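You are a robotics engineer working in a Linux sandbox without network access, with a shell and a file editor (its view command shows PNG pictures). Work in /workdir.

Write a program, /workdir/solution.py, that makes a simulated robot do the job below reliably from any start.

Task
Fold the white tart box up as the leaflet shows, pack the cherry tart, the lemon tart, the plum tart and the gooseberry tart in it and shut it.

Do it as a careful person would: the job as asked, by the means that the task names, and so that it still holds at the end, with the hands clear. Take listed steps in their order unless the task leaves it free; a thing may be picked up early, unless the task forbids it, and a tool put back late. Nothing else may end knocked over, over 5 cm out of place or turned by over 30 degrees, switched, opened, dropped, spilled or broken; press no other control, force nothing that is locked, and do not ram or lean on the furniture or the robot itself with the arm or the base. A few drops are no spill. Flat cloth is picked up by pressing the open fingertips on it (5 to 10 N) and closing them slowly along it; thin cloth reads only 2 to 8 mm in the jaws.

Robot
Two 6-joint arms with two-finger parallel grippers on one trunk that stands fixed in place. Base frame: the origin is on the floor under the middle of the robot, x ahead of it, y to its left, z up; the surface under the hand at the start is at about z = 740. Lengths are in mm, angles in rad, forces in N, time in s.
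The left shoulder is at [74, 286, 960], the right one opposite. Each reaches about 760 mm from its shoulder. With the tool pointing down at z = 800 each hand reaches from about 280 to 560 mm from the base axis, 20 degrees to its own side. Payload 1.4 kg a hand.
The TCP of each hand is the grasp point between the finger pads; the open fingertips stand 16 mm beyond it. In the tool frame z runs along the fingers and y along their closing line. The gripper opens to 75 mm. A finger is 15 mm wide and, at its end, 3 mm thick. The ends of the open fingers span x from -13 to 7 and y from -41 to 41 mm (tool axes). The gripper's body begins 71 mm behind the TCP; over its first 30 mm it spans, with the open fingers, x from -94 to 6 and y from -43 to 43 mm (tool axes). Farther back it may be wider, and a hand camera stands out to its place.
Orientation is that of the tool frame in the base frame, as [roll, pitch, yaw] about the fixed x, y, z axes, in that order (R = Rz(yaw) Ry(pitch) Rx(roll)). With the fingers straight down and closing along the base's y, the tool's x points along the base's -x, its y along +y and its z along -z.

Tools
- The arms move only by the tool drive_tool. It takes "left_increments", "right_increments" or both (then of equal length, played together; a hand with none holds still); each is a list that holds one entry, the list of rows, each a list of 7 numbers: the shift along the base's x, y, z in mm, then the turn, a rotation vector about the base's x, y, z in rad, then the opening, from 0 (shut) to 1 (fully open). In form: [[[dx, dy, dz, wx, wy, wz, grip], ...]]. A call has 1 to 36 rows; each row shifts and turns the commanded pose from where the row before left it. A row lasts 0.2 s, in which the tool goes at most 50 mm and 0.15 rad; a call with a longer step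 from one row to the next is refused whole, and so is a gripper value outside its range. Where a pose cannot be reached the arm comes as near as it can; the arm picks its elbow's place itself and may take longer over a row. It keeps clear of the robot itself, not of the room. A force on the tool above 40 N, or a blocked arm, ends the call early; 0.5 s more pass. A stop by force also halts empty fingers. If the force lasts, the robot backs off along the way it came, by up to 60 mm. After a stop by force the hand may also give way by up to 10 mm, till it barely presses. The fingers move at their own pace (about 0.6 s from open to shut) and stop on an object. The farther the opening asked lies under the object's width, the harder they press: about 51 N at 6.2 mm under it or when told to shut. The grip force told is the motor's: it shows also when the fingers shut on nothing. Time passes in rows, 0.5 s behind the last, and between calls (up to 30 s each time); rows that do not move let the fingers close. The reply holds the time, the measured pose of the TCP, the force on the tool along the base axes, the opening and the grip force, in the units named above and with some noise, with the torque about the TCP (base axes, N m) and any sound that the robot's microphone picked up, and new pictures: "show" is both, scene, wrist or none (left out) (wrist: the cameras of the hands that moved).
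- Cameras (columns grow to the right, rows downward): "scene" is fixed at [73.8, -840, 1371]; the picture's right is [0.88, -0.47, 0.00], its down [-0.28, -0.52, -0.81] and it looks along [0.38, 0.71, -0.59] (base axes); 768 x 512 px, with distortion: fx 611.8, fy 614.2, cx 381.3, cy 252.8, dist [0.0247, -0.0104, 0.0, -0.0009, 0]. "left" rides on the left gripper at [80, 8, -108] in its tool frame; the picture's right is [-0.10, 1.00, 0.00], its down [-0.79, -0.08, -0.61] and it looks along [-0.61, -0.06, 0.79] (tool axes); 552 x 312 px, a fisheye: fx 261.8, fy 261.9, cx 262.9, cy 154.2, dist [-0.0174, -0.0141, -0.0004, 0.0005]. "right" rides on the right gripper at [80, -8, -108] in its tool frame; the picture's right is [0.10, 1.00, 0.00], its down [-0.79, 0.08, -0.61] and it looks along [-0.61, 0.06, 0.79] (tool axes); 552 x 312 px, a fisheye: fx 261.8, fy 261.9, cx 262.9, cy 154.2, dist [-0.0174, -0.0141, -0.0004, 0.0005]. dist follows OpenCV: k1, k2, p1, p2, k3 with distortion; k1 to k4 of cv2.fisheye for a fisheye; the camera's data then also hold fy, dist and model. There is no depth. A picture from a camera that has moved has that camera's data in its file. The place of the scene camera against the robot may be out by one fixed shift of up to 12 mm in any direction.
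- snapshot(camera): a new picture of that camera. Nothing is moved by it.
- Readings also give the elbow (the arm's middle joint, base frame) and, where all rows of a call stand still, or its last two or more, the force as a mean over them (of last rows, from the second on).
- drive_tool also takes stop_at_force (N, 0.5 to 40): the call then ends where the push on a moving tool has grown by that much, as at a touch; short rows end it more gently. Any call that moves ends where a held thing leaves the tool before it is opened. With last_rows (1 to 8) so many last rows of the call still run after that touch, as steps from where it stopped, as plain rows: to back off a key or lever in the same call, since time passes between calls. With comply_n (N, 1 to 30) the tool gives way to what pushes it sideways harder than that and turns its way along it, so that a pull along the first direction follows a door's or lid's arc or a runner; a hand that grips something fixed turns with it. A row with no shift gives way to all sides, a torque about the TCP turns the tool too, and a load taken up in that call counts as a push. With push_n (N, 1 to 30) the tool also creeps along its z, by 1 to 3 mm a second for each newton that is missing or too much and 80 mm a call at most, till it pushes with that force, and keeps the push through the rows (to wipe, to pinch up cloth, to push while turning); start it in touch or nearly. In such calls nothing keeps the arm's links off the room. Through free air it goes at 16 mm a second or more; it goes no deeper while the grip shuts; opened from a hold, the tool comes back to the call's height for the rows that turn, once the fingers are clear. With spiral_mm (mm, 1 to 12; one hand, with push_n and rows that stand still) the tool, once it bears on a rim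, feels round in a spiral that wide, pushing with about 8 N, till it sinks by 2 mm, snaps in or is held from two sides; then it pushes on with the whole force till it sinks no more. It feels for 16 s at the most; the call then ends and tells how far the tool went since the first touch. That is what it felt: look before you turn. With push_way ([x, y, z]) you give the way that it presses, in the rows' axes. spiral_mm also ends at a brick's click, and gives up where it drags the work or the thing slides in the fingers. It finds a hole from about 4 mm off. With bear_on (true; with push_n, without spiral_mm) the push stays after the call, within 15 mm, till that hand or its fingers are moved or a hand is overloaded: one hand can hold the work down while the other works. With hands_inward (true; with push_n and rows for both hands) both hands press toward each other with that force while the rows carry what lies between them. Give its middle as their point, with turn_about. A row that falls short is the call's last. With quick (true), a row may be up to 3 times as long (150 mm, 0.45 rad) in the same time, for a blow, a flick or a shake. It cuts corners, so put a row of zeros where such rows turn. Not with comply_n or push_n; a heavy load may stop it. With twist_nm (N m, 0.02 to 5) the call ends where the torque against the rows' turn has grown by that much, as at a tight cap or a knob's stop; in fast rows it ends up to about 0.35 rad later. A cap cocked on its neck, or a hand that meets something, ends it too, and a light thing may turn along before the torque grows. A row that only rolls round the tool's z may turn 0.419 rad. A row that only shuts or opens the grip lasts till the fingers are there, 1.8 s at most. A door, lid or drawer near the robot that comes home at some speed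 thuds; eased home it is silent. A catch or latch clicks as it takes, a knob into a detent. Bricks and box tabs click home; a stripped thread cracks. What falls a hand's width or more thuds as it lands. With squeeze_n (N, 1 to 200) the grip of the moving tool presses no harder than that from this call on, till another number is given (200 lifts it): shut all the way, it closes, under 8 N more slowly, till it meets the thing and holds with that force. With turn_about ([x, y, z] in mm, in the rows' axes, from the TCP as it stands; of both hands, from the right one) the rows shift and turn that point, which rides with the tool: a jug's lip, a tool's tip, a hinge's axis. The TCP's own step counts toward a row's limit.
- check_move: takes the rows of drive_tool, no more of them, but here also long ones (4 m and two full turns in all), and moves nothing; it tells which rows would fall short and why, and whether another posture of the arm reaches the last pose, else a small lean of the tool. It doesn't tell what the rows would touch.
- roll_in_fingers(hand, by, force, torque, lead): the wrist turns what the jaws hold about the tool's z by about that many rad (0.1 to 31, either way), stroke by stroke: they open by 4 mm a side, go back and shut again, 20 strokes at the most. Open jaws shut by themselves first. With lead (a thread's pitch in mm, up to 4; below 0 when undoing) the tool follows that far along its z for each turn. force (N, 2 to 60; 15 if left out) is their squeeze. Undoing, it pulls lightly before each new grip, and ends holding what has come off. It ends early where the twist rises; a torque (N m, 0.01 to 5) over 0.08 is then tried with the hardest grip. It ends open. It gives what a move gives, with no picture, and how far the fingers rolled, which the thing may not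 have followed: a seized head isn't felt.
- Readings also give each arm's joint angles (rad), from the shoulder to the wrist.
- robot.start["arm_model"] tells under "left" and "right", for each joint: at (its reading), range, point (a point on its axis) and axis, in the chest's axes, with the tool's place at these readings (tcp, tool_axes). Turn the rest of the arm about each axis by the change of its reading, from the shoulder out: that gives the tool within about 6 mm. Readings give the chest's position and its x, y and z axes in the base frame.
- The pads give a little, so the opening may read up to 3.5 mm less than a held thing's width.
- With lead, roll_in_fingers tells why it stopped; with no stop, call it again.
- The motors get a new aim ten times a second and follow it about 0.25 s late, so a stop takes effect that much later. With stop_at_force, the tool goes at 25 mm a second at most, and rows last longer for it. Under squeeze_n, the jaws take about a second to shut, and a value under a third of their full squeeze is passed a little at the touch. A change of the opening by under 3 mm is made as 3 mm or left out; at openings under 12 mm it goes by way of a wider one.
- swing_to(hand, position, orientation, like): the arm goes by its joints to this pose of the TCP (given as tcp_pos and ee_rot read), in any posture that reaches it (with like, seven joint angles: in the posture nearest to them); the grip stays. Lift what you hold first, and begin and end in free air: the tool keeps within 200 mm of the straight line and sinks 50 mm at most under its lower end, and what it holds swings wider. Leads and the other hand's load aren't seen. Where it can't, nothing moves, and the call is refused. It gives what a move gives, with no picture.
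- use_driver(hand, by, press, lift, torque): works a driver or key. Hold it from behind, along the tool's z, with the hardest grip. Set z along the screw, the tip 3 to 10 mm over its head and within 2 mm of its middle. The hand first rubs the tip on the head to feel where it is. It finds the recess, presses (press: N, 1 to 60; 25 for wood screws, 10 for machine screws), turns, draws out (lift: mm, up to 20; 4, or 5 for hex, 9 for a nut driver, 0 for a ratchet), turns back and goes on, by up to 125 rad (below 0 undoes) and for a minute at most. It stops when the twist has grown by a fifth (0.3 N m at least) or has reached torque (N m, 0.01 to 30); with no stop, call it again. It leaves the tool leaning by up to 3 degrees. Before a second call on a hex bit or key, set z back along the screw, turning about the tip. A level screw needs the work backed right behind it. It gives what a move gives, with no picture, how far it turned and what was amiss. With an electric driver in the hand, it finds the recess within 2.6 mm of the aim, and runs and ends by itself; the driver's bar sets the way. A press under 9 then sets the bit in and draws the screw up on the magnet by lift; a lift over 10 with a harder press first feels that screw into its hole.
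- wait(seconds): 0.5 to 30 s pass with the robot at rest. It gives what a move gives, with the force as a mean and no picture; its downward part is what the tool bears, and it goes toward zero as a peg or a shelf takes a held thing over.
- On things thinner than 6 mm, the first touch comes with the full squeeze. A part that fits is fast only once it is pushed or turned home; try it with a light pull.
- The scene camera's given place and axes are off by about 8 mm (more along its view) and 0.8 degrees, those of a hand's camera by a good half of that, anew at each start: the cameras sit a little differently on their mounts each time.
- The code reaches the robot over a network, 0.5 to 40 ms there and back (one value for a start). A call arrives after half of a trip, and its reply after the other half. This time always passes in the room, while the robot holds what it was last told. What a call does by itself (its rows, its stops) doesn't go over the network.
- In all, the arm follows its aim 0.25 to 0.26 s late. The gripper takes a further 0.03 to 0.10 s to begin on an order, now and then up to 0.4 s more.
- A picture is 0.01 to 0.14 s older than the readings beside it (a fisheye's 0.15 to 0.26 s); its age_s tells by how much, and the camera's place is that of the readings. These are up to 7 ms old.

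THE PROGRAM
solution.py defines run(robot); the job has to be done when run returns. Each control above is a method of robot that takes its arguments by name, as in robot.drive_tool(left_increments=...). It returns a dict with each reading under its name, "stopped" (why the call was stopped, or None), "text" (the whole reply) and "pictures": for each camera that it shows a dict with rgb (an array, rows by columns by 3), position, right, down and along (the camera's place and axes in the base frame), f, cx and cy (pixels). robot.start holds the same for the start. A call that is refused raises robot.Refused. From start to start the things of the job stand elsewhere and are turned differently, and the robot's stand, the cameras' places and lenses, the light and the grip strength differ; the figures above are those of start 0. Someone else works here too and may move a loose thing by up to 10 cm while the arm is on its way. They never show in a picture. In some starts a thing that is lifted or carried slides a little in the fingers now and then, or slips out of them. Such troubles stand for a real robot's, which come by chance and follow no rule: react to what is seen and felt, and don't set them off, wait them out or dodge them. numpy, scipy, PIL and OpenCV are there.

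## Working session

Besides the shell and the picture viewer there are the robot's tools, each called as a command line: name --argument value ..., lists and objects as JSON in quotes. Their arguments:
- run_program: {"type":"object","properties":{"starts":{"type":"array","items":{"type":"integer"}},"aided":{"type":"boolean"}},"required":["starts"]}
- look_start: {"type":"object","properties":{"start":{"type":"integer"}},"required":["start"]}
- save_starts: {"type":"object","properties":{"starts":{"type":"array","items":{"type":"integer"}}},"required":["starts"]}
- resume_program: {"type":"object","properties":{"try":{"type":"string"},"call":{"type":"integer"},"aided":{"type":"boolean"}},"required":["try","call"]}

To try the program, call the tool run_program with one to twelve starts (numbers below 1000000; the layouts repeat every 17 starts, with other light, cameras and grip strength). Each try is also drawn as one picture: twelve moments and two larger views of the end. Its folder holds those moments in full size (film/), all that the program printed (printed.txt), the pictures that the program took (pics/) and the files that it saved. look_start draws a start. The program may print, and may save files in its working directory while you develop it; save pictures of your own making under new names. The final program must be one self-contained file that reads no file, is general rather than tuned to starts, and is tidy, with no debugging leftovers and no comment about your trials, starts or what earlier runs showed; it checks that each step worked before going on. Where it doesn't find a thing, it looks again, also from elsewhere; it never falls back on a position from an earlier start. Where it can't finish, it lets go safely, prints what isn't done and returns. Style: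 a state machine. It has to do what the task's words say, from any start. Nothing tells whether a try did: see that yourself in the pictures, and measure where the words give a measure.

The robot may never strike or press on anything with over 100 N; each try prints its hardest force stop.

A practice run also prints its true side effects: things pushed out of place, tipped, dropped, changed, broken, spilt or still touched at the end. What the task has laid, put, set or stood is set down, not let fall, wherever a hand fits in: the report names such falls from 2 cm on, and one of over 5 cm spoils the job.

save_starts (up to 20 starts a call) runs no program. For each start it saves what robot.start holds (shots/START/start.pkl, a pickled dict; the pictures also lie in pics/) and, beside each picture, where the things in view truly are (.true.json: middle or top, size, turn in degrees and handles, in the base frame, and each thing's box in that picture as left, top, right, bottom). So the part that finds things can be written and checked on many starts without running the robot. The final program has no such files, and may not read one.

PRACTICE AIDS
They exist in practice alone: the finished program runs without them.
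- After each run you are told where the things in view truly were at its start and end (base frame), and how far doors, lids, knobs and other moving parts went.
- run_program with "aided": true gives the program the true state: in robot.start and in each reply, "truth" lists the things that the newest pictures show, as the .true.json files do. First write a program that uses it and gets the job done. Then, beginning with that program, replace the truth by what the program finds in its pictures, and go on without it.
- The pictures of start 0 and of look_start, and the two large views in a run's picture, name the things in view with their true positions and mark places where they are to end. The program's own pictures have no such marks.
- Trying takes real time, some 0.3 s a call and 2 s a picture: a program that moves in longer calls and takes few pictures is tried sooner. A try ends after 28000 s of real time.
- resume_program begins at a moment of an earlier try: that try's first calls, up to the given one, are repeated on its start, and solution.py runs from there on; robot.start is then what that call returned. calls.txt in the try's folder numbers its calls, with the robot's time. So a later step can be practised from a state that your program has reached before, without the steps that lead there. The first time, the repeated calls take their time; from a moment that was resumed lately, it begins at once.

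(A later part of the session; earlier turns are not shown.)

```bash
cd /workdir/w; cat src/d_plan.py
```

```text
# ---------------------------------------------------------------- ways of working the card

SIDES = ('far side', 'near side')
EARS = ('far back ear', 'far front ear', 'near back ear', 'near front ear')
WINGS = ('far wing', 'near wing')
BEND_TO = {'side': 149, 'rim': 161, 'wing': 157, 'flap': 114}


def rest_angle(bent):
    """Where a crease comes to rest after it has been bent this far."""
    return max(0.0, 0.55 * bent - 5)


def fold_steps(length, inside, start, most, end):
    """Fold angle, roll and opening while the outer finger turns a panel over, the inner one standing `inside`."""
    height, roll, stuck, steps = length * sin(start), 0.0, True, []
    for angle in np.arange(start, end, 2.0):
        edge = vec(inside + length * cos(angle), length * sin(angle))
        on_face = np.degrees(np.arctan2(27 * sin(angle) + 1.5, inside + 27 * cos(angle)))
        if angle - roll < 90:
            stuck = stuck and np.hypot(*edge) > height + 5 and angle - roll <= 60
            if stuck:
                wanted = np.degrees(np.arctan2(edge[1], edge[0]) - np.arcsin(height / np.hypot(*edge)))
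                if wanted > most and angle - roll < 50:
                    break
                stuck = wanted <= most
                roll = min(wanted, most)
            else:
                roll = min(most, max(roll, min(roll + 1.5, on_face)))
            width = edge @ vec(cos(roll), sin(roll))
        else:
            roll = min(roll + 1.5, most, on_face)
            width = inside * sin(angle) / sin(angle - roll)
            if inside * sin(roll) / sin(angle - roll) < 14 or edge @ vec(cos(roll), sin(roll)) < 4:
                break
        steps.append((angle, roll, width + 1.5 * sin(min(angle, 90))))
    return steps


def reach_and_bend(box, name):
    """How far a panel reaches from its crease and how far it is bent; the rim counts with the inner wall."""
    names = ['rim', 'inner'] if name == 'rim' else [name]
    return sum(PANELS[n].length for n in names) - 3 * (name == 'rim'), sum(box[n] for n in names)


class Bite:
    """One hand across a crease: the inner finger pins the card down, the outer one turns the panel over."""

    def __init__(self, box, name, hand, along, flip, pitch, most):
        self.name, self.hand, self.variant = name, hand, (hand, along, flip, pitch, most)
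        panel, (length, start) = PANELS[name], reach_and_bend(box, name)
        self.touched = [p.name for p in FOLDS if panel.index in p.chain] + [n for n in PANELS if 'ear' in n and name == 'rim']
        start = np.clip(start, 0, 80)
        flat, self.attempt = start < 7, (name, hand, along, flip, pitch, start // 7)
        out, axis = box.R @ panel.out, box.R @ panel.axis
        crease = box.at(panel.hinge * np.abs(panel.out) + along * np.abs(panel.axis) + Z * CARD)
        R = box.R @ ori(flip + 90 * abs(panel.out[0]), pitch)
        corner = 7 if pitch > 0 else -10
        if flat:
            R = turn(Z, 10 * np.sign(corner * np.cross(out, R[:, 0])[2])) @ R
        sense = np.sign(out @ R[:, 1])
        inside = min(OPEN - 4 - length * cos(start), length + 9)
        end = BEND_TO[name.split()[-1]]
        steps = fold_steps(length, inside, start, min(most, 24) if flat and name != 'rim' else most, end)
        self.reached = steps[-1][0]
        pinning, self.squeeze, lead = (25, 17, 12) if flat else (19, 10, 8) if start < 50 else (14, 14, 3)

        def way(roll, width, asked, press=0.0, lift=0.0, share=1.0, aside=0.0):
            pin = Way(crease - (inside + 1.5 - aside) * out + lift * Z, turn(axis, roll) @ R, asked,
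                      -press * Z - press * np.clip(0.22 - roll / 120, 0, 0.22) * out,
                      vec(corner, -sense * (width / 2 + 1.5), 16))
            return by_point(pin, pin.point * (1, 2 * share - 1, 1))

        dip, aside = -4.0 if flat else -1.0, 10 * sin(start)
        self.hover = way(0, OPEN, OPEN, lift=max(45, length * sin(start) + 20), aside=aside)
        self.near = way(dip, OPEN, OPEN, lift=11, aside=aside)
        self.land = [way(dip, OPEN, OPEN, lift=5), way(dip, OPEN, OPEN, 5, share=0.6),
                     way(dip, OPEN, OPEN, pinning, share=0.85)]
        asked, marks = OPEN, steps[:1]
        for step in steps:
            if abs(step[1] - marks[-1][1]) > 3.5 or marks[-1][2] - step[2] > 3.5 or step is steps[-1]:
                marks.append(step)
        self.work = [way(dip * part, steps[0][2], steps[0][2] - min(less, lead), pinning, share=0.85) for part, less in (
            (1, 4), (0.95, 4), (0.9, 4), (0.8, 8), (0.65, 8), (0.5, 12), (0.35, 12), (0.2, 12))[::1 if flat else 3]]
        for angle, roll, width in marks:
            wanted = width - np.interp(angle - roll, (25, 80), (lead, 1))
            if wanted < asked - 3:
                asked = wanted
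            self.work.append(way(roll, width, asked, pinning))
        self.axis, self.out, self.crease, self.sense, self.corner = axis, out, crease, sense, corner
        if inside > length + 4 and end > 160:
            self.reached, grip = 180, inside - 29
            self.work += [way(12, grip + 1, grip, 12, share=0.6), way(6, grip, grip, 16, share=0.3),
                          way(2, grip, grip, 18, share=0.15), way(1, grip, grip, 18, share=0.15)]
            marks = [(0, 17, 64), (0, 23, grip + 14), (0, 23, grip + 4), (0, 16, grip - 4), (0, 6, grip - 8)]
        else:
            marks = marks[::-3][::-1]
        self.leave = [way(roll, min(OPEN, width + 8), min(OPEN, width + 8), 12) for _, roll, width in marks[::-1]]
        self.leave += [way(0, OPEN, OPEN, 8), way(0, OPEN, OPEN, lift=5), way(0, OPEN, OPEN, lift=15, aside=aside),
                       way(0, OPEN, OPEN, lift=72, aside=aside)]

    def ways(self):
        return [self.hover, self.near, self.land[-1]] + self.work[::-3] + self.leave[::2]


def bites(box, names):
    along = {'side': (0, -30, 30, -60, 60), 'wing': (-232, -208, -258), 'flap': (0, -40, 40), 'rim': (0, -10, 10)}
    pitches = lambda name: (-5, 5) if reach_and_bend(box, name)[1] < 7 else (-5, 5, -20, 20)
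    for most in (38, 33, 29, 22):
        yield [Bite(box, name, *variant, most) for name in names
               for variant in itertools.product(HANDS, along[name.split()[-1]], (0, 180), pitches(name))]


class Hold:
    """Shut fingers press the carton down."""
    touched = ()

    def __init__(self, box, hand, v, yaw, pitch, roll, force=12):
        self.hand, self.variant = hand, (hand, v, yaw, pitch, roll, force)
        R = box.R @ turn(X, roll) @ ori(yaw, pitch)
        way = lambda lift, press=0: Way(box.at(0, v, CARD + lift), R, 0, -press * Z, vec(7 if pitch > 0 else -3, 0, 16))
        self.hover, self.near = way(75), way(10)
        self.take, self.leave = [way(0, 4), way(0, force)], [way(0), self.near, self.hover]

    def ways(self):
        return [self.hover, self.take[-1]]


def holds(box, hand, places, force=12):
    side = 1 if hand == 'left' else -1
    return [Hold(box, hand, v, side * yaw, pitch, -side * roll, force)
            for v, yaw, pitch, roll in itertools.product(places, (-70, -35, 0, 35), (5, 20), (0, 15, 28))]


class Carry:
    """The jaws take a side wall by its upper edge and slide the whole carton to another place."""

    def __init__(self, box, goal, name, hand, along, flip, pitch):
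        self.hand, self.variant = hand, (name, hand, along, flip, pitch)
        side = PANELS[name]
        self.touched = tuple(PANELS)

        def way(share, opening, out=0.0, stand=max(box[name], 80)):
            twin = box.moved(share * (goal - box.origin), -share * box.yaw)
            at, R = twin.placed(name, (114 + out) * side.out + along * Y, {name: stand})
            return Way(at, R @ turn(side.axis, -90) @ ori(90 + flip, pitch), opening, point=np.zeros(3))

        self.hover, self.near = way(0, OPEN, 70, box[name]), way(0, 30, 0, box[name])
        self.take = [self.near._replace(opening=0)] * 6
        self.work = [way(share, 0) for share in np.linspace(0, 1, 5)]
        self.leave = [way(1, 30)] * 3 + [way(1, 30, 45), way(1, OPEN, 70)]

    def ways(self):
        return [self.hover, self.near] + self.work + self.leave[-1:]


def carries(box, goal):
    sides = [name for name in SIDES if box[name] > 45]
    for places in ((15,), (-15, 45)):
        yield [Carry(box, goal, *variant) for variant in itertools.product(sides, HANDS, places, (0, 180), (-15, 0, 15, 30))]


class Brace:
    """The jaws take a side wall, stand it upright and press the carton down by it."""

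    def __init__(self, box, name, hand, along, pitch):
        self.hand, self.variant = hand, (name, hand, along, pitch)
        side = PANELS[name]
        self.touched = (name,)

        def way(stand, opening, out=0.0, press=0.0):
            at, R = box.placed(name, (110 + out) * side.out + along * Y, {name: stand})
            return Way(at, R @ turn(side.axis, -90) @ ori(90, pitch), opening, -press * Z, np.zeros(3))

        self.hover, self.near = way(box[name], OPEN, 70), way(box[name], 30)
        self.take = [self.near._replace(opening=0)] * 6 + [way(88, 0, 0, 4), way(92, 0, 0, 15)]
        self.ease = way(88, 0, 0, 15)
        self.leave = [way(85, 0)] + [way(85, 30)] * 3 + [way(85, 30, 45), way(85, OPEN, 70)]

    def ways(self):
        return [self.hover, self.near, self.take[-1], self.leave[-1]]


def braces(box, names, hand):
    return [Brace(box, name, hand, along, pitch) for name in names for along in (-15, -30) for pitch in (42, 50)]


class EarTwist:
    """The jaws take an ear by its upper edge and turn it about its crease."""

    def __init__(self, box, name, hand, flip, lean, upright, ahead):
        self.name, self.hand, self.variant = name, hand, (hand, flip, lean, upright, ahead)
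        ear = PANELS[name]
        side = FOLDS[ear.parent - 1]
        self.touched = (name, side.name)
        down = -cos(lean) * side.out - sin(lean) * ear.out
        axes = np.array([np.cross(flip * Z, down), flip * Z, down]).T

        def way(angle, opening, lift=0.0, lead=0.0, stand=upright):
            at = box.placed(name, 132 * side.out + ear.hinge * Y + 33 * ear.out, {name: angle, side.name: stand})[0]
            R = box.placed(name, ear.hinge, {name: angle + lead, side.name: stand})[1] @ axes
            return Way(at + lift * Z, R, opening, point=vec(-4, 0, 0))

        first, stand = np.clip(box[name], 0, 90), box[side.name]
        self.hover, self.near = (way(first, OPEN, 60, ahead, stand), way(first, 36, 0, ahead, stand))
        self.take = [way(first + ahead / 2, 0, 0, ahead / 2, stand)] * 6
        self.work = [way(angle, 0) for angle in np.linspace(first + ahead + 8, 152, 14)]
        self.leave = [way(angle, 0) for angle in (135, 120, 105, 90)] + [way(88, 30)] * 3 + [way(88, 30, 40),
                                                                                        way(88, OPEN, 60)]

    def ways(self):
        return [self.hover, self.near] + self.work[::-3] + self.leave[-1:]


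def ear_twists(box, name):
    for ahead in (0, 18, 32):
        yield [EarTwist(box, name, *variant, ahead)
               for variant in itertools.product(HANDS, (1, -1), (0, 14, -14, 26), (78, 87))]


class Lift:
    """The jaws take a panel that stands up, and by it raise the wall that it hangs on."""

    def __init__(self, box, wall, name, hand, along, pitch, pivot, high):
        self.hand, self.variant = hand, (name, hand, along, pitch, pivot, high)
        self.touched = [p.name for p in FOLDS if INDEX[wall] in p.chain]
        panel, first, bent = PANELS[name], box[wall], box[name]
        least, weight = (42, 4.5) if wall == 'front' else (85, 1.8)

        def way(raised, bent, opening, out=0.0, pull=0.0):
            spot = along * np.abs(panel.axis) + panel.hinge * np.abs(panel.out) + (panel.length - 20 + out) * panel.out
            at, R = box.placed(name, spot, {wall: raised, name: bent})
            normal = box.placed(wall, spot, {wall: raised})[1][:, 2]
            R = R @ turn(panel.axis, -90) @ ori(90 * abs(panel.out[0]), pitch + pivot * raised / high)
            return Way(at, R, opening, pull * normal, np.zeros(3))

        self.rest, last = rest_angle(high), min(bent, 1.45 * least + 5)
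        self.hover, self.near = way(first, bent, OPEN, 65), way(first, bent, 34)
        self.take = [way(first, bent, 0)] * 6
        self.work = [way(first + (high - first) * k, bent + (least - bent) * k, 0, pull=weight * min(1, 3 * k))
                     for k in np.linspace(0, 1, 8)[1:]]
        self.leave = [way(raised, (last + least) / 2, 0) for raised in ((high + self.rest) / 2, self.rest - 5)]
        self.leave += [way(self.rest - 5, last, opening, out) for opening, out in [(34, 0)] * 3 + [(34, 45), (OPEN, 65)]]

    def ways(self):
        return [self.hover, self.near] + self.work[::-3] + self.leave[-1:]


def lifts(box, wall):
    if wall == 'front':
        yield [Lift(box, wall, 'inner', 'left', u, pitch, 0, 62) for u in (0, -14, 14) for pitch in (5, 18, -10)]
    else:
        for high in (80, 66, 54):
            yield [Lift(box, wall, name, 'right', -232, pitch, end - pitch, high)
                   for name in ('near wing', 'far wing') for pitch in (5, 20) for end in (35, 52)]


class WallRoll:
    """One finger pushes the front wall upright, the other rolls the inner wall over the ears.

    The jaws then hold both walls together while the palm presses the tabs down into their slots.
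    """
    touched = ('front', 'rim', 'inner', 'near front ear', 'far front ear', 'near side', 'far side')

    def __init__(self, box, hand, u, pitch):
        self.hand, self.variant = hand, (hand, u, pitch)
        crease = PANELS['front'].hinge[1]

        def way(inward, z, opening, lean, push=(0, 0), pitch=pitch):
            tip = vec(7 if pitch > 0 else -10, -(opening / 2 + 1.5), 16)
            return Way(box.at(u, crease - inward, z), box.R @ turn(X, -lean) @ ori(0, pitch), opening,
                       box.R @ vec(0, -push[0], push[1]), tip)

        def behind(front, lean, push):
            return way(46.5 * cos(lean) - 48 * cos(front) - 2, 46.5 * sin(lean) + 48 * sin(front), 45, lean, push)

        front, tilt = box['front'], box['front'] + box['rim'] + box['inner'] - 90
        over = lambda a, off=42: way(off * sin(a) - 58 * cos(front), off * cos(a) + 1.5 + 58 * sin(front), 45, 42)
        self.hover, self.near = over(tilt - 14, 95)._replace(opening=OPEN), over(tilt - 22)
        self.stand = [over(a) for a in np.linspace(tilt, 45, 3)]
        self.stand += [behind(a, np.interp(a, (60, 88), (42, 33)), np.interp(a, (front, 65), (0, 4.5)) * vec(sin(a), cos(a)))
                       for a in np.linspace(front + 8, 88, 5)]
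        self.stand += [way(39, 58, 43, 18, (3.5, -5))]
        self.roll = [way(38, 49, 41, 12, (3, -10)), way(33, 40, 35, 10, (2, -14)), way(27, 32, 28, 6, (1, -14)),
                     way(18, 26, 19, 2, (0, -8))]
        self.pinch = [way(9.5, 24, 9.5, 0, (0, -4))._replace(opening=0)] * 8
        tilted = by_point(way(9.5, 30, 9.5, 0, pitch=-28)._replace(opening=0), PALM)
        press = lambda force, opening: Way(tilted.at * (1, 1, 0) + (TABLE + 55) * Z, tilted.R, opening, -force * Z, PALM)
        self.tilt = [tilted, press(10, 0), press(21, 0)]
        self.press = [press(force, opening) for force in (27, 29, 31) for opening in (0, 13)]
        self.leave = [tilted._replace(opening=opening) for opening in (13, 30, 30)]
        self.leave += [way(20, 72, 31, 0, pitch=-15), way(42, 110, OPEN, 0)]
        if front > 80:
            self.hover, self.near, self.stand, self.roll = self.leave[-1], self.leave[-2], [], []

    def ways(self):
        return [self.hover, self.near] + self.stand[::2] + self.roll[::2] + self.pinch[:1] + self.press[-1:] + self.leave[-2:]


def wall_rolls(box):
    yield [WallRoll(box, 'left', -50, pitch) for pitch in (-5, 5, -15)]


class Stop:
    """Two fingertips stand against the front wall, so that the carton cannot slide away."""
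    touched = ('front', 'rim', 'inner', 'near front ear', 'far front ear')

    def __init__(self, box, hand, yaw, pitch, roll):
        self.hand, self.variant = hand, (hand, yaw, pitch, roll)
        R = box.R @ turn(Y, roll) @ ori(yaw, pitch)
        way = lambda v, z: Way(box.at(0, v, z), R, 50, point=vec(7 if pitch < 0 else -13, 0, 16))
        self.hover, self.near, self.press = way(118, 95)._replace(opening=OPEN), way(104, 38), way(90, 38)
        self.leave = [self.near, way(150, 60), way(160, 130)]

    def ways(self):
        return [self.hover, self.press, self.leave[-1]]


def stops(box, hand):
    return [Stop(box, hand, yaw, pitch, roll) for yaw, pitch in ((90, -25), (90, -35), (-90, 50)) for roll in (0, -8)]


class LidPush:
    """A fingertip pushes the lid from behind: first to stand the back wall up, later to bring the lid over.

    For that the jaws are open, and the rear finger ends against the back wall.
    """
    touched = ('back', 'lid', 'flap', 'near wing', 'far wing')

    def __init__(self, box, shutting, hand, pitch):
        self.hand, self.variant = hand, (hand, pitch)
        opening = OPEN * shutting

        def way(back, lid, along, lean, off=0.0, push=0.0):
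            at, R = box.placed('lid', vec(0, -135.8 - along, -1.5 - off), {'back': back, 'lid': lid})
            return Way(at, box.R @ turn(X, lean) @ ori(0, pitch), opening, push * R[:, 2], vec(0, opening / 2 + 2, 16))

        back, lid = box['back'], box['lid']
        if shutting:
            self.hover, self.near = way(back, lid, 175, 40, 45), way(back, lid, 100, 45, 25)
            self.work = [way(back + (90 - back) * k, max(lid, 28 * k), 90 - 36 * k, 45 - 3 * k, 8 - 8 * k, 2 * k)
                         for k in np.linspace(0, 1, 5)]
            self.work += [way(*step, 0, 2.5) for step in ((90, 42, 55, 42), (90, 52, 60, 40), (89, 59, 63, 39))
                          if step[1] > lid]
            self.home = way(88, 65, 67, 39.5, 0, 2)
            self.leave = [self.home._replace(at=self.home.at + box.R @ vec(0, -25, up), force=0 * Z) for up in (15, 90)]
        else:
            self.near = way(back, lid, 178, 35, 25)
            self.hover = self.near._replace(at=self.near.at + box.R @ vec(0, -15, 70))
            self.work = [way(back + 4, lid, 152, 35, 14)] + [
                way(a, lid + 15 * k, 150 - 35 * k, 35, 14 - 14 * k, 1.5)
                for a, k in zip(np.linspace(back + 14, 88, 5), np.linspace(0, 1, 5))]
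            self.home = way(91, 34, 85, 30, 0, 3)
            self.leave = [way(90, 25, 100, 33), way(70, 20, 125, 38), way(42, 15, 150, 42, 10), way(42, 15, 200, 35, 30)]

    def ways(self):
        return [self.hover, self.near] + self.work[::2] + [self.home, self.leave[-1]]


def lid_pushes(box, shutting):
    yield [LidPush(box, shutting, 'right', pitch) for pitch in (5, 20, -10)]


class Tuck:
    """One finger brings the lid down while the other bends the flap in behind the front wall."""
    touched = tuple(PANELS)

    def __init__(self, box, hand, pitch):
        self.hand, self.variant = hand, (hand, pitch)
        flap = min(box['flap'], 85)

        def way(lid, flap, lever, down=0.0, inward=0.0, off=0.0):
            folds = {'back': 88, 'lid': lid, 'flap': flap}
            upper = box.placed('lid', vec(0, -271, -1.5 - off), folds)[0]
            lower = box.placed('flap', vec(0, -298.8 - lever, -1.5 - off), folds)[0]
            _, v, z = (upper - lower) @ box.R
            R = box.R @ turn(X, -np.degrees(np.arctan2(z, -v))) @ ori(0, pitch)
            return Way((upper + lower) / 2, R, min(np.hypot(v, z), OPEN), box.R @ vec(0, -inward, -down),
                       vec(7 if pitch > 0 else -10, 0, 16))

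        self.near = way(62, flap, 44, off=10)._replace(opening=OPEN)
        self.hover = self.near._replace(at=self.near.at + box.R @ vec(0, 10, 30))
        self.work = [way(68, flap + 3, 37, 1), way(69, (flap + 110) / 2, 33, 1.5, 1.5), way(70, 110, 28, 1.5, 3.5),
                     way(76, 108, 26, 2, 3.5), way(80, 102, 25, 3, 3)]
        last = way(80, 92, 25, off=3)
        self.leave = [last._replace(at=last.at + box.R @ vec(0, v, z)) for v, z in ((0, 0), (6, 12), (20, 60))]

    def ways(self):
        return [self.hover] + self.work[::2] + self.leave[-1:]


def tucks(box):
    yield [Tuck(box, 'left', pitch) for pitch in (5, 18, -10)]


class LidPress:
    """Shut fingertips press the lid home."""
    touched = tuple(PANELS)

    def __init__(self, box, hand, yaw, pitch):
        self.hand, self.variant = hand, (hand, yaw, pitch)
        way = lambda z, press=0: Way(box.at(0, 55, z), box.R @ ori(yaw, pitch), 0, -press * Z, vec(7, 0, 16))
        self.hover, self.near = way(150)._replace(opening=OPEN), way(90)
        self.work = [way(72, 3), way(62, 4), way(55, 4)]
        self.leave = [way(56), way(75), way(110), self.hover]

    def ways(self):
        return [self.hover, self.work[-1]]


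def lid_presses(box):
    yield [LidPress(box, 'left', yaw, pitch) for yaw in (0, -35) for pitch in (5, 20)]


GRIP = vec(-3, 0, 0)
SLOTS = [vec(u, v, CARD) for v in (-38, 26) for u in (33, -33)]


class Grasp:
    """The jaws stand on both sides of a tart's rim, to take it or to set it down."""
    touched = ()

    def __init__(self, foot, name, hand, yaw, pitch, opening, grip=GRIP):
        self.foot, self.tart, self.hand, self.variant = foot, name, hand, (name, hand, yaw, pitch, opening)
        R = ori(yaw, pitch)
        way = lambda up, back=0: Way(foot + (TART_HEIGHT + up) * Z - back * R[:, 2], R, opening, point=grip)
        boxed = opening < OPEN
        self.hover, self.near, self.down = way(50 + 20 * boxed, 50), way(36 + 32 * boxed), way(0)

    def ways(self):
        return [self.hover, self.near, blend(self.near, self.down, 0.7), self.down]


def grasps(foot, name, arm, pitch, opening, headings=(0, -25, 25, -50, 50, -90, 90)):
    """Grasps whose heading is told from the line between the arm's root and the tart."""
    x, y, _ = foot - arm.root
    return [Grasp(foot, name, arm.name, np.degrees(np.arctan2(y, x)) + heading, pitch, opening) for heading in headings]


def boxed_grasps(box, foot, name, arm, pitch):
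    return [Grasp(foot, name, arm.name, box.yaw + yaw + more, pitch, 64) for yaw in (45, -45, 135, -135)
            for more in (0, -15, 15)]
```

```bash
cd /workdir/w; cat src/e_job.py
```

```text
# ---------------------------------------------------------------- planning and looking

def gap(a, b):
    """The least distance between the hulls of the two arms, each in several postures."""
    return (cdist(a.reshape(-1, 3), b.reshape(-1, 3))
            - np.tile(HULL_RADIUS, len(a))[:, None] - np.tile(HULL_RADIUS, len(b))).min()


def beyond(*parts):
    return np.linalg.norm(np.maximum(parts, 0), axis=0)


TRAVEL_HEIGHTS = (110, 165, 220, 275)
CARTON_LOOKOUTS = ((400, 190), (340, 230), (440, 170))
TABLE_LOOKOUTS = ((350, 200, -10, -20), (260, 300, 0, -20), (450, 380, 0, 20), (400, 230, -10, 0),
                  (350, 420, 15, -20), (480, 250, 0, 30), (380, 300, -25, 10))


class Worker(Rig):
    """Chooses among plans, travels between them, and looks for the carton and the tarts."""

    def __init__(self, robot):
        super().__init__(robot)
        self.carton_seen = False
        self.cramped = False
        self.unmoved = False
        self.rounds = 0

    def clearance(self, arm, hulls, touched=(), tart=None):
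        """The least distance from an arm in these postures to its shoulder, the leaflet, the tarts and the carton."""
        x, y, z = np.moveaxis(hulls, -1, 0)
        gaps = [self.table.from_leaflet(hulls) + 15,
                beyond(np.hypot(x - arm.root[0], y - arm.root[1]) - 62, 860 - z) + 99 * (HULL_LINK > 0),
                z - TABLE + 99 * (HULL[:, 5] != 0) + 8]
        gaps += [beyond(np.hypot(x - foot[0], y - foot[1]) - TART_RADIUS, z - foot[2] - TART_HEIGHT) + 6
                 for name, foot in self.table.feet().items() if name != tart]
        return min((np.array(gaps) - HULL_RADIUS).min(), self.box.gap(hulls, touched))

    def room(self, plan):
        """The least margin, roughly in mm, that a plan keeps to the arm's limits and to what is around."""
        arm, least, hulls, told = self.arms[plan.hand], 40, [], []
        for way in plan.ways():
            q, torque, room = arm.solve(way)
            least = min(least, room)
            if least < 0:
                return least
            hulls.append(arm.hull(q, way.opening))
            told += [arm.hull(arm.told(q, torque), way.opening)] if torque.any() else []
        plan.hulls = np.array(hulls + told)
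        trunk = beyond(plan.hulls[..., 0] - 170, np.abs(plan.hulls[..., 2] - 825) - 40) - HULL_RADIUS
        return min(least, trunk.min(), self.clearance(arm, np.array(hulls), plan.touched, getattr(plan, 'tart', None)))

    def ranked(self, plans):
        return sorted((x for x in ((self.room(p), p) for p in plans) if x[0] > 0), key=lambda x: -x[0])

    def accept(self, options, enough):
        """The best option of the first group that has one with room enough, or else the best of all."""
        most, best = 0, None
        for group in options:
            most, best = max([(most, best)] + list(group), key=lambda x: x[0])
            if most > enough:
                break
        if not best:
            self.cramped = True
            raise Upset
        return best

    def choose(self, groups, enough=12):
        return self.accept((self.ranked(group) for group in groups), enough)

    def choose_pair(self, helpers, groups, enough=12):
        """Plans for a helping hand and a working hand that leave room for each other."""
        helping = functools.cache(lambda hand: self.ranked(helpers(hand)))
        return self.accept(([(min(room, spare, gap(helper.hulls, plan.hulls)), (helper, plan))
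                             for room, plan in self.ranked(group)[:6] for spare, helper in helping(other(plan.hand))]
                            for group in groups), enough)

    def above(self, hand, way, height):
        """The way point lifted to a height, and drawn back as far as the arm needs for that."""
        way = way._replace(at=way.at + Z * max(0, TABLE + height - way.at[2]), force=np.zeros(3))
        inward = unit((self.arms[hand].root - way.at) * (1, 1, 0))
        for back, lean in sorted(itertools.product(range(0, 130, 10), range(0, 41, 4)), key=lambda x: x[0] + 3 * x[1]):
            drawn = way._replace(at=way.at + back * inward, R=turn(np.cross(Z, inward), lean) @ way.R)
            if self.arms[hand].solve(drawn)[2] > 6:
                return drawn
        return way

    def passage(self, hand, start, goal):
        """The two ends of a swing that is high enough to clear the carton."""
        arm, options = self.arms[hand], []
        for height in TRAVEL_HEIGHTS:
            ends = [self.above(hand, way, height) for way in (start, goal)]
            hulls = [arm.hull(q, OPEN) for q in np.linspace(*(arm.solve(way)[0] for way in ends), 14)]
            options.append((self.box.gap(np.array(hulls), ()), ends))
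            if options[-1][0] > 32:
                break
        return max(options, key=lambda x: x[0])[1]

    def go(self, goals):
        now = {h: self.arms[h].here(goals[h].point) for h in goals}
        if any(np.linalg.norm(now[h].at - g.at) > 45 or np.linalg.norm(rotvec(now[h].R @ g.R.T)) > 0.5
               for h, g in goals.items()):
            ends = {h: self.passage(h, now[h], g) for h, g in goals.items()}
            self.follow({h: [ends[h][0]] for h in goals})
            self.swing({h: ends[h][1] for h in goals})
        self.follow({h: [g, g] for h, g in goals.items()})

    def park(self, *hands):
        goals = {h: Way(vec(290, 400 * arm.side, 960), ori(0, 10), OPEN) for h, arm in self.arms.items()
                 if h in hands and (arm.tcp[2] < 950 or arm.tcp[1] * arm.side < 350)}
        if goals:
            self.go(goals)

    def withdraw(self):
        """Lifts the hands off whatever they are at."""
        self.follow({h: [self.above(h, arm.here(), 110)] for h, arm in self.arms.items()}, squeeze_n=self.squeeze())

    def squeeze(self):
        return TART_SQUEEZE if any(arm.holding for arm in self.arms.values()) else 200

    def back_off(self, goals):
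        """Takes hands that were stopped into free air, and finds out where their commands stand."""
        self.swing(goals)
        self.settle(goals)

    def lookout(self, hand, x, y, yaw, pitch):
        arm = self.arms[hand]
        for height in (200, 250, 300):
            way = self.above(hand, Way(vec(x, y, TABLE), ori(yaw * arm.side, pitch), OPEN), height)
            if self.box.gap(arm.hull(arm.solve(way)[0], OPEN)[None], ()) > 60:
                break
        return way

    def look(self, hand):
        """Takes a picture and finds the carton in it; upsets the step if it is not about where it was thought to be."""
        box, view = self.box, self.view(hand)
        before = copy.copy(box)
        if not box.see_carton(hand, view, FAIR_FIT if self.unmoved else GOOD_FIT):
            box.search({hand: view}, 70, 16)
            if not box.see_carton(hand, view):
                box.origin, box.R = before.origin, before.R
                self.carton_seen = False
        if not self.carton_seen or np.linalg.norm(box.origin - before.origin) > 30 or abs(box.yaw - before.yaw) > 10:
            raise Upset
        return view

    def survey(self, reach, twist):
        """Finds the carton anew, from high up and with both cameras."""
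        box = self.box
        for x, y in CARTON_LOOKOUTS:
            self.go({h: self.lookout(h, x, box.at(0, -60, 0)[1] + y * a.side, -10, 0) for h, a in self.arms.items()})
            views, before = {h: self.view(h) for h in HANDS}, copy.copy(box)
            box.search(views, reach, twist)
            self.carton_seen = any([box.see_carton(h, views[h]) for h in HANDS])
            if self.carton_seen:
                self.unmoved = np.linalg.norm(box.origin - before.origin) < 8 and abs(box.yaw - before.yaw) < 3
                return self.park(*HANDS)
            box.origin, box.R = before.origin, before.R
        raise Trouble('the carton is not to be seen')

    def find_tarts(self, chart=False):
        """Looks over the table from more and more places, until all tarts that are not packed have been seen."""
        table, best = self.table, {}
        wanted = [name for name in FILLINGS if name not in self.table.packed]
        aside, self.rounds = (0, 1, -1)[self.rounds % 3], self.rounds + 1
        for count, (x, y, yaw, pitch) in enumerate(TABLE_LOOKOUTS):
            self.go({h: self.lookout(h, x, (y + 45 * abs(aside)) * a.side, yaw + 20 * aside, pitch)
                     for h, a in self.arms.items()})
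            for hand in HANDS:
                view = self.view(hand)
                if chart:
                    table.chart(hand, view)
                for name in wanted:
                    foot, score = table.match(hand, view, name, vec(480, 0, TABLE), 620)
                    if score > best.get(name, (0.4,))[0]:
                        best[name] = score, foot
            if count >= 3 * chart and len(best) == len(wanted) and min(score for score, _ in best.values()) > 0.65:
                break
        table.tarts = {name: foot for name, (_, foot) in best.items()}
        self.park(*HANDS)

    def spot_tart(self, hand, name):
        """Finds a tart near its known place in a new picture; gives how far it was from there."""
        table, view = self.table, self.view(hand)
        before = table.tarts.pop(name)
        foot, score = table.match(hand, view, name, before, 130)
        if score < 0.45:
            raise Upset
        table.tarts[name] = foot
        return np.linalg.norm(foot - before)

    def in_carton(self, foot):
        return np.abs((foot - self.box.origin) @ self.box.R)[:2].max() < 75

    def count_packed(self, hand, view):
        """Notes which tarts stand in their slots, and where the others in the carton are."""
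        for name in FILLINGS:
            foot, score = self.table.match(hand, view, name, self.box.at(0, 0, CARD), 75)
            if score > 0.5 and self.in_carton(foot):
                spot = (foot - self.box.origin) @ self.box.R
                self.table.packed.pop(name, None)
                self.table.tarts[name] = foot
                if cdist([spot], SLOTS).min() < 9:
                    self.table.packed[name] = spot
                    del self.table.tarts[name]
```

```bash
cd /workdir/w; cat src/f_steps.py
```

```text
# ---------------------------------------------------------------- the steps

TART_SQUEEZE = 4
LOCKED = {'front': (90, 2), 'rim': (81, 2), 'inner': (99, 2), 'near side': (89, 2), 'far side': (89, 2),
          'near front ear': (90, 2), 'far front ear': (90, 2)}
SPRUNG = [{'front': (front, 6), 'rim': (rim, 3), 'inner': (inner, 8)}
          for front in (28, 40, 52) for rim, inner in ((4, 46), (8, 64), (20, 82))]


class Folder(Worker):
    """The steps of the job. Each makes one attempt, and tells whether the step is seen to be done."""

    def __init__(self, robot):
        super().__init__(robot)
        self.goal = None
        self.bite, self.bitten, self.topped_up = None, Counter(), Counter()
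        self.presses = 0
        self.grasp_pitch = 0

    def find_things(self):
        box = self.box
        self.survey(200, 44)
        for hand, v in (('right', -150), ('left', 20)):
            self.park(other(hand))
            for yaw, height in ((25, 110), (-15, 60)):
                way = Way(box.at(-30, v, height), box.R @ ori(yaw * self.arms[hand].side, 10), OPEN)
                self.go({hand: self.above(hand, way, height)})
                box.see_carton(hand, self.view(hand))
        self.find_tarts(chart=True)
        self.goal = min((vec(x, y, TABLE) for x in range(369, 403, 11) for y in range(-25, 36, 15)), key=self.drawback)
        return True

    def sweep(self, goal):
        """The carton's edges on its way to a place, where it stands square to the robot."""
        box = self.box
        return np.array([box.moved(k * (goal - box.origin), -k * box.yaw).marks() for k in np.linspace(0, 1, 12)])

    def in_the_way(self, goal):
        sweep = self.sweep(goal)
        away = lambda foot: np.linalg.norm(sweep - foot, axis=2).min(1) - TART_RADIUS
        return [name for name, foot in self.table.tarts.items()
                if not self.in_carton(foot) and (away(foot)[-1] < 30 or away(foot)[2:].min() < 8)]

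    def drawback(self, goal):
        """What speaks against working at a place: the arms' reach, the table's edge, the leaflet and the tarts."""
        return (abs(goal[0] - 380) / 15 + abs(goal[1] - 5) / 30 + max(0, self.table.near_edge() + 80 - goal[0]) / 5
                + max(0, 50 - self.table.from_leaflet(self.sweep(goal)[-1]).min()) / 8 + len(self.in_the_way(goal)))

    def misplaced(self):
        off = np.linalg.norm((self.goal - self.box.origin)[:2]) + 2.5 * abs(self.box.yaw)
        return off > (8 if self.cramped else 42) or bool(self.cramped and self.in_the_way(self.goal))

    def move_carton(self):
        """Sets aside a tart that is in the way or, once none is, slides the carton to its place."""
        box = self.box
        for name in self.in_the_way(self.goal)[:1]:
            return self.move_tart(name, self.asides)
        plan = self.choose(carries(box, self.goal))
        hand = plan.hand
        self.park(other(hand))
        self.go({hand: plan.hover})
        self.look(hand)
        plan = Carry(box, self.goal, *plan.variant)
        self.follow({hand: [plan.hover, blend(plan.near, plan.hover, 0.6)]})
        self.settle({hand: plan.near})
        self.follow({hand: plan.take + plan.work}, step=10, twist=0.04, squeeze_n=28)
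        self.settle({hand: plan.work[-1]})
        self.follow({hand: plan.leave}, step=15, squeeze_n=200)
        box.origin, box.R = self.goal + (box.origin[2] - TABLE) * Z, turn(Z, -box.yaw) @ box.R
        box.loosen(shift=8, yaw=4, folds=1)
        self.cramped = False
        self.look(hand)

    def crease(self, names, wanted):
        """Bites a panel over, unless it already stands up by itself.

        A bite that gains nothing gives way to another, and a panel that stays just short is let be in the end.
        """
        box, plan = self.box, self.bite
        plan = Bite(box, plan.name, *plan.variant) if plan and plan.name in names else None
        fresh = lambda plan: self.bitten[plan.attempt] < 3
        if not plan or self.room(plan) < 12 or not fresh(plan):
            plan = self.choose(filter(fresh, group) for group in bites(box, [plan.name] if plan else names))
        self.bite, name, hand = plan, plan.name, plan.hand
        self.park(other(hand))
        self.go({hand: plan.hover})
        self.look(hand)
        start = reach_and_bend(box, name)[1]
        if start > wanted - 2 * self.topped_up[name, wanted]:
            return True
        plan = Bite(box, name, *plan.variant)
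        if self.room(plan) < 0:
            return False
        self.bitten[plan.attempt] += 1
        self.topped_up[name, wanted] += start > wanted - 8
        self.follow({hand: [plan.hover]})
        self.settle({hand: plan.near})
        bent = self.follow({hand: plan.land}, step=8) and self.follow({hand: plan.work}, step=8, squeeze_n=plan.squeeze)
        if bent and (plan.reached > 120 or name == 'rim'):
            self.robot.wait(seconds=25)
        if not (bent and self.follow({hand: plan.leave}, step=10, squeeze_n=200)):
            self.back_off({hand: plan.leave[-1]})
        box.loosen(shift=5, yaw=2, folds=0.5)
        rest = max(start, rest_angle(plan.reached))
        if name == 'rim':
            box.expect('rim', 0.1 * rest, 3)
            box.expect('inner', 0.9 * rest, 8, (-3, 0.9 * rest + 18))
        else:
            box.expect(name, rest, 10, (max(start - 6, 0), rest + 18))
        return False

    def raise_side(self, name):
        return self.box[name] > 78 and not self.box.ranges or self.crease([name], 78)

    @contextlib.contextmanager
    def team_up(self, helpers, groups):
        """One hand presses the carton down, and the other comes to where its work begins."""
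        box, (hold, plan) = self.box, self.choose_pair(helpers, groups)
        self.park(plan.hand)
        self.go({hold.hand: hold.hover})
        self.look(hold.hand)
        hold, stood = type(hold)(box, *hold.variant), {name: box[name] for name in hold.touched}
        self.follow({hold.hand: [hold.hover, blend(hold.near, hold.hover, 0.55)]})
        self.settle({hold.hand: hold.near})
        self.follow({hold.hand: hold.take}, step=6, twist=0.05, squeeze_n=28)
        for name in stood:
            box.expect(name, 90, 2)
        try:
            self.go({plan.hand: plan.hover})
            yield hold, plan
        finally:
            self.follow({hold.hand: hold.leave}, step=15, squeeze_n=200)
            box.loosen(shift=3, yaw=1.5, folds=1)
            for name, angle in stood.items():
                box.expect(name, angle, 3)

    def fold_ear(self, name):
        box = self.box
        if box[name] > 70 and not box.ranges:
            return True
        places = {'left': (40, 112, 170), 'right': (-40, -120, -230)}
        with self.team_up(lambda hand: holds(box, hand, places[hand]), ear_twists(box, name)) as (_, plan):
            hand = plan.hand
            self.look(hand)
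            plan = EarTwist(box, name, *plan.variant)
            self.follow({hand: [plan.hover, plan.near._replace(at=plan.near.at + 30 * Z)]})
            self.settle({hand: plan.near})
            self.follow({hand: plan.take + plan.work}, step=10, squeeze_n=28)
            self.robot.wait(seconds=20)
            self.follow({hand: plan.leave}, step=12, squeeze_n=200)
        box.expect(name, 85, 10, (0, 110))
        self.look(hand)
        return box[name] > 70

    def lift(self, wall, wanted):
        box = self.box
        if box[wall] > wanted:
            return True
        places = (-30, -50) if wall == 'front' else (20, 35)
        with self.team_up(lambda hand: holds(box, hand, places, 15), lifts(box, wall)) as (_, plan):
            name, hand = plan.variant[:2]
            self.look(hand)
            plan = Lift(box, wall, *plan.variant)
            self.follow({hand: [plan.hover, blend(plan.near, plan.hover, 0.55)]})
            self.settle({hand: plan.near})
            self.follow({hand: plan.take + plan.work}, step=10, squeeze_n=28)
            self.robot.wait(seconds=15)
            self.follow({hand: plan.leave}, step=12, squeeze_n=200)
        box.expect(wall, plan.rest, 8, (0, 48))
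        box.expect(name, box[name], 8, (box[name] - 24, box[name] + 9))
        self.look(hand)
        return box[wall] > wanted

    def lock_front(self):
        """The side that leans out more is held upright, which gives the front wall a firm stop."""
        box = self.box
        if self.locked():
            return True
        sides = [name for name in SIDES if box[name] < min(box[side] for side in SIDES) + 1.5]
        with self.team_up(lambda hand: braces(box, sides, hand), wall_rolls(box)) as (brace, plan):
            hand = plan.hand
            self.look(hand)
            plan = WallRoll(box, *plan.variant)
            if not (self.roll_wall(plan) and self.follow({brace.hand: [brace.ease]}) and self.press_tabs(plan)):
                self.back_off({hand: plan.leave[-1]})
        box.guesses = [LOCKED] + SPRUNG * (self.clicks < 2)
        self.look(hand)
        return self.locked()

    def locked(self):
        """The front wall stands by itself, and its tabs have clicked or will go no deeper."""
        return self.box['front'] > 80 and (self.clicks > 1 or self.presses > 2)

    def roll_wall(self, plan):
        """Rolls the inner wall down and pinches it, again and again until the hand has sunk right over the wall."""
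        hand = plan.hand
        if plan.stand:
            self.clicks = self.presses = 0
        self.follow({hand: [plan.hover._replace(opening=45)] * 2})
        self.settle({hand: plan.near})
        going = self.push_along(hand, plan.stand, 12, squeeze_n=28)
        for first in (0, 1, 1, 1):
            going = going and self.push_along(hand, plan.roll[first:], 18) and self.insist({hand: plan.pinch}, step=8, squeeze_n=28)
            if self.arms[hand].shortfall(plan.pinch[0])[0][2] > -9:
                break
        return going

    def press_tabs(self, plan):
        """Presses on the rim while the jaws part and shut by turns, until both tabs have clicked."""
        hand = plan.hand
        self.presses += 1
        going = self.insist({hand: plan.tilt}, step=8, twist=0.06)
        for way in plan.press:
            if going and self.clicks < 2:
                going = self.insist({hand: [way] * 4})
        return going and self.insist({hand: plan.leave}, step=12, squeeze_n=200)

    def raise_lid(self):
        box = self.box
        if box['back'] > 34:
            return True
        leaning = lambda hand: [hold for hold in holds(box, hand, (45,), 15) if abs(hold.variant[4]) > 20]
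        with self.team_up(leaning, lid_pushes(box, False)) as (_, plan):
            plan = LidPush(box, False, *plan.variant)
            self.follow({plan.hand: [plan.hover, plan.near] + plan.work + [plan.home]}, step=12)
            self.robot.wait(seconds=25)
            self.follow({plan.hand: plan.leave}, step=15)
        box.guesses = [{'back': (back, 7), 'lid': (15, 8)} for back in (44, 54, 32, 18)]
        self.park(plan.hand)
        self.view_inside()
        return box['back'] > 34

    def view_inside(self):
        self.park('right')
        self.go({'left': self.above('left', Way(self.box.at(10, 30, 0), self.box.R @ ori(-60, 0), OPEN), 135)})
        self.count_packed('left', self.look('left'))

    def asides(self, name, arm, pitch):
        """Ways to set a tart down on bare table, off the carton's path and apart from the other tarts."""
        foot, spots = self.table.tarts[name], self.table.free_spots(50)[::7]
        others = [at for key, at in self.table.tarts.items() if key != name] + [arm.root]
        spots = spots[(cdist(spots, self.sweep(self.goal)[:, ::4].reshape(-1, 3)).min(1) > TART_RADIUS + 55)
                      & (cdist(spots, others).min(1) > 105)]
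        reach = np.linalg.norm((spots - arm.root)[:, :2], axis=1)
        cost = np.linalg.norm(spots - foot, axis=1) + 2 * np.maximum(np.abs(reach - 400 - 1.5 * pitch) - 50, 0)
        return [plan for spot in spots[np.argsort(cost)[:30:6]] for plan in grasps(spot, name, arm, pitch, OPEN, (0,))]

    def slots(self, name, arm, pitch):
        """Ways to set a tart down in a slot that no other tart is in."""
        others = [foot for key, foot in self.table.feet().items() if key != name] + [arm.root]
        feet = [foot for foot in map(self.box.at, SLOTS) if cdist([foot], others).min() > 2 * TART_RADIUS + 1]
        return [plan for foot in feet for plan in boxed_grasps(self.box, foot, name, arm, pitch)]

    def tart_moves(self, name, places):
        """Pairs of a grasp and a way to set the tart down, with the hand as upright as its reach allows.

        A tart that takes a very slanted hand is only brought nearer.
        """
        foot = self.table.tarts[name]
        arm = self.arms['left' if foot[1] > self.box.origin[1] else 'right']
        for pitch in (5, 18, -12, 30, 40, 50, 58):
            takes = self.ranked(boxed_grasps(self.box, foot, name, arm, pitch) if self.in_carton(foot)
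                                else grasps(foot, name, arm, pitch, OPEN))
            puts = self.ranked((places if pitch < 45 else self.asides)(name, arm, pitch)) if takes else []
            yield [(min(takes[0][0], room), (takes[0][1], put)) for room, put in puts[:1]]

    def move_tart(self, name, places):
        take, put = self.accept(self.tart_moves(name, places), 14)
        hand, arm, tarts = take.hand, self.arms[take.hand], self.table.tarts
        self.park(other(hand))
        self.go({hand: take.hover})
        if self.spot_tart(hand, name) > 25:
            return
        take = Grasp(tarts[name], *take.variant)
        self.settle({hand: take.near})
        if take.variant[3] < 35 and self.spot_tart(hand, name) > 12:
            return
        take = Grasp(tarts[name], *take.variant)
        self.follow({hand: [take.near]})
        self.settle({hand: take.down})
        arm.holding, self.grasp_pitch = name, take.variant[3]
        self.follow({hand: [take.down] * 12}, squeeze_n=TART_SQUEEZE)
        del tarts[name]
        self.follow({hand: [take.near]}, step=12)
        self.check_grip(arm)
        self.set_down(put)

    def check_grip(self, arm):
        if not 36 < arm.opening < 60:
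            arm.holding = None
            self.follow({arm.name: [arm.here()._replace(opening=OPEN)] * 4}, squeeze_n=200)
            raise Upset

    def set_down(self, put):
        box, name, hand, arm = self.box, put.tart, put.hand, self.arms[put.hand]
        boxed, spot = self.in_carton(put.foot), (put.foot - box.origin) @ box.R
        self.park(other(hand))
        self.go({hand: put.hover})
        self.check_grip(arm)
        view = self.look(hand) if boxed else self.view(hand)
        put = Grasp(box.at(spot) if boxed else put.foot, *put.variant, self.grip_point(hand, view))
        self.follow({hand: [put.hover]})
        self.settle({hand: put.near})
        self.check_grip(arm)
        self.settle({hand: put.down._replace(at=put.down.at + 6 * Z)})
        self.follow({hand: [put.down] * 3}, step=3)
        if np.linalg.norm(arm.shortfall(put.down)[0]) > 12:
            raise Upset
        arm.holding = None
        self.follow({hand: [put.down] * 4})
        self.follow({hand: [put.near, put.hover]}, step=15, squeeze_n=200)
        self.table.tarts[name] = put.foot
        if boxed:
            self.view_inside()
        else:
            self.spot_tart(hand, name)

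    def grip_point(self, hand, view):
        """Where the middle of the held tart's top is in the tool's frame."""
        arm = self.arms[hand]
        tcp, R = arm.forward(arm.true_joints())[:2]
        foot, score = self.table.match(hand, view, arm.holding, tcp + R @ GRIP - TART_HEIGHT * Z, 24)
        slid = (foot + TART_HEIGHT * Z - tcp) @ R - GRIP
        return GRIP + unit(slid) * max(0, np.linalg.norm(slid) - 4) * (score > 0.5)

    def pack(self):
        """Packs one more tart: first one that stands askew in the carton, then the farthest."""
        tarts = self.table.tarts
        if tarts:
            reach = lambda foot: min(np.linalg.norm(foot - arm.root) for arm in self.arms.values())
            self.move_tart(max(tarts, key=lambda name: (self.in_carton(tarts[name]), reach(tarts[name]))), self.slots)
        return len(self.table.packed) == len(FILLINGS)

    def shut(self):
        box = self.box
        if box['lid'] > 74:
            return True
        stop, push = self.choose_pair(lambda hand: stops(box, hand), lid_pushes(box, True))
        tuck = self.choose(tucks(box))
        self.go({stop.hand: stop.hover})
        self.look(stop.hand)
        stop, push, tuck = Stop(box, *stop.variant), LidPush(box, True, *push.variant), Tuck(box, *tuck.variant)
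        self.follow({stop.hand: [stop.hover, stop.near]})
        self.settle({stop.hand: stop.press})
        self.go({push.hand: push.hover})
        self.follow({push.hand: [push.near] + push.work[:4]}, step=12)
        self.push_along(push.hand, push.work[4:] + [push.home], 7)
        self.follow({stop.hand: stop.leave}, step=20)
        self.swing({tuck.hand: tuck.hover._replace(at=tuck.hover.at + 50 * box.R @ Y)})
        self.follow({tuck.hand: [tuck.hover]})
        self.settle({tuck.hand: tuck.near})
        for way in tuck.work:
            backing = box.R @ Y * max(0, -way.force @ box.R @ Y - 1)
            self.follow({tuck.hand: [way], push.hand: [push.home._replace(force=backing)]}, step=6)
        self.follow({push.hand: push.leave}, step=15)
        self.follow({tuck.hand: tuck.leave}, step=12)
        self.follow({h: [self.above(h, a.here(), 230)] for h, a in self.arms.items()})
        box.loosen(shift=6, yaw=2, folds=1)
        box.guesses = [{'back': (87, 2), 'lid': (83, 4), 'flap': (93, 3)}] + [
            {'back': (back, 7), 'lid': (lid, 7), 'flap': (62, 7)} for back, lid in ((50, 30), (50, 45), (62, 45), (75, 60))]
        self.park(push.hand)
        self.go({tuck.hand: self.lookout(tuck.hand, *box.at(0, 70, 0)[:2], -30, 5)})
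        self.look(tuck.hand)
        return box['lid'] > 74

    def press_lid(self):
        box = self.box
        plan = self.choose(lid_presses(box))
        self.go({plan.hand: plan.hover})
        self.look(plan.hand)
        if box['back'] + box['lid'] > 177:
            return True
        plan = LidPress(box, *plan.variant)
        self.follow({plan.hand: [plan.hover, plan.near]})
        self.push_along(plan.hand, plan.work, 12)
        self.robot.wait(seconds=25)
        self.follow({plan.hand: plan.leave}, step=12)
        box.loosen(shift=2, yaw=1)
        box.guesses = [{'back': (88, 1.5), 'lid': (lid, 3), 'flap': (180 - lid, 3)} for lid in (84, 89, 94)]
        return False


# ---------------------------------------------------------------- the state machine

# The main line of states: what each is to do, the step with its arguments, and how often it may be tried.
STATES = [('find the things', Folder.find_things, (), 2),
          ('raise a side', Folder.crease, (SIDES, 50), 18),
          *[('raise the ' + name, Folder.raise_side, (name,), 18) for name in SIDES],
          *[('fold in the ' + name, Folder.fold_ear, (name,), 6) for name in EARS],
          ('crease the inner wall', Folder.crease, (['rim'], 45), 18),
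          ('raise the front wall', Folder.lift, ('front', 24), 6),
          ('lock the front wall', Folder.lock_front, (), 6),
          *[('fold the ' + name, Folder.crease, ([name], 83), 18) for name in WINGS],
          ('fold the flap', Folder.crease, (['flap'], 45), 18),
          ('crease the back wall', Folder.lift, ('back', 10), 6),
          ('raise the lid', Folder.raise_lid, (), 5),
          ('pack the tarts', Folder.pack, (), 24),
          ('shut the lid', Folder.shut, (), 6),
          ('press the lid home', Folder.press_lid, (), 6)]
DETOURS = {'find the carton again': 30, 'put the tart down': 8, 'find the tarts': 9, 'bring the carton within reach': 20}


class Job(Folder):
    """Goes through STATES in their order, by way of a detour whenever the carton or a tart is out of place."""

    def __init__(self, robot):
        super().__init__(robot)
        self.stage = 0
        self.tries = Counter()

    def next_state(self):
        carrying = [arm for arm in self.arms.values() if arm.holding]
        if self.stage and not self.carton_seen:
            return 'find the carton again', Job.survey, (140, 28)
        if carrying:
            return 'put the tart down', Job.put_down, (carrying[0],)
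        if self.stage and len(self.table.feet()) < len(FILLINGS):
            return 'find the tarts', Job.seek_tarts, ()
        if 1 < self.stage < len(STATES) - 1 and not self.box.ranges and self.misplaced():
            return 'bring the carton within reach', Job.move_carton, ()
        return STATES[self.stage][:3]

    def seek_tarts(self):
        if self.box['back'] > 34:
            self.view_inside()
        if len(self.table.feet()) < len(FILLINGS):
            self.find_tarts()

    def put_down(self, arm, anywhere=False):
        """Sets down a tart that is still in the hand: in the carton if that can be done, or else on the table."""
        pitch = self.grasp_pitch
        self.table.tarts[arm.holding] = arm.tcp * (1, 1, 0) + TABLE * Z
        groups = [self.slots, self.asides][anywhere or self.box['back'] < 34 or self.tries['put the tart down'] > 3:]
        put = self.choose(places(arm.holding, arm, pitch) for places in groups)
        del self.table.tarts[arm.holding]
        self.set_down(put)

    def advance(self):
        name, step, arguments = self.next_state()
        self.tries[name] += 1
        if self.tries[name] > DETOURS.get(name, STATES[self.stage][3]):
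            raise Trouble('could not ' + name)
        try:
            if step(self, *arguments) and name not in DETOURS:
                self.stage, self.cramped = self.stage + 1, False
        except Upset:
            self.withdraw()
        self.unmoved &= step is Job.survey

    def work(self):
        try:
            while self.stage < len(STATES):
                self.advance()
            print('The box is folded, packed and shut.')
        except (Trouble, self.robot.Refused) as trouble:
            print('Stopped: %s. Not done: %s.' % (trouble, ', '.join(state[0] for state in STATES[self.stage:])))
        self.withdraw()
        for hand, arm in self.arms.items():
            with contextlib.suppress(Upset):
                if arm.holding:
                    self.put_down(arm, anywhere=True)
            self.park(hand)


def run(robot):
    Job(robot).work()
```

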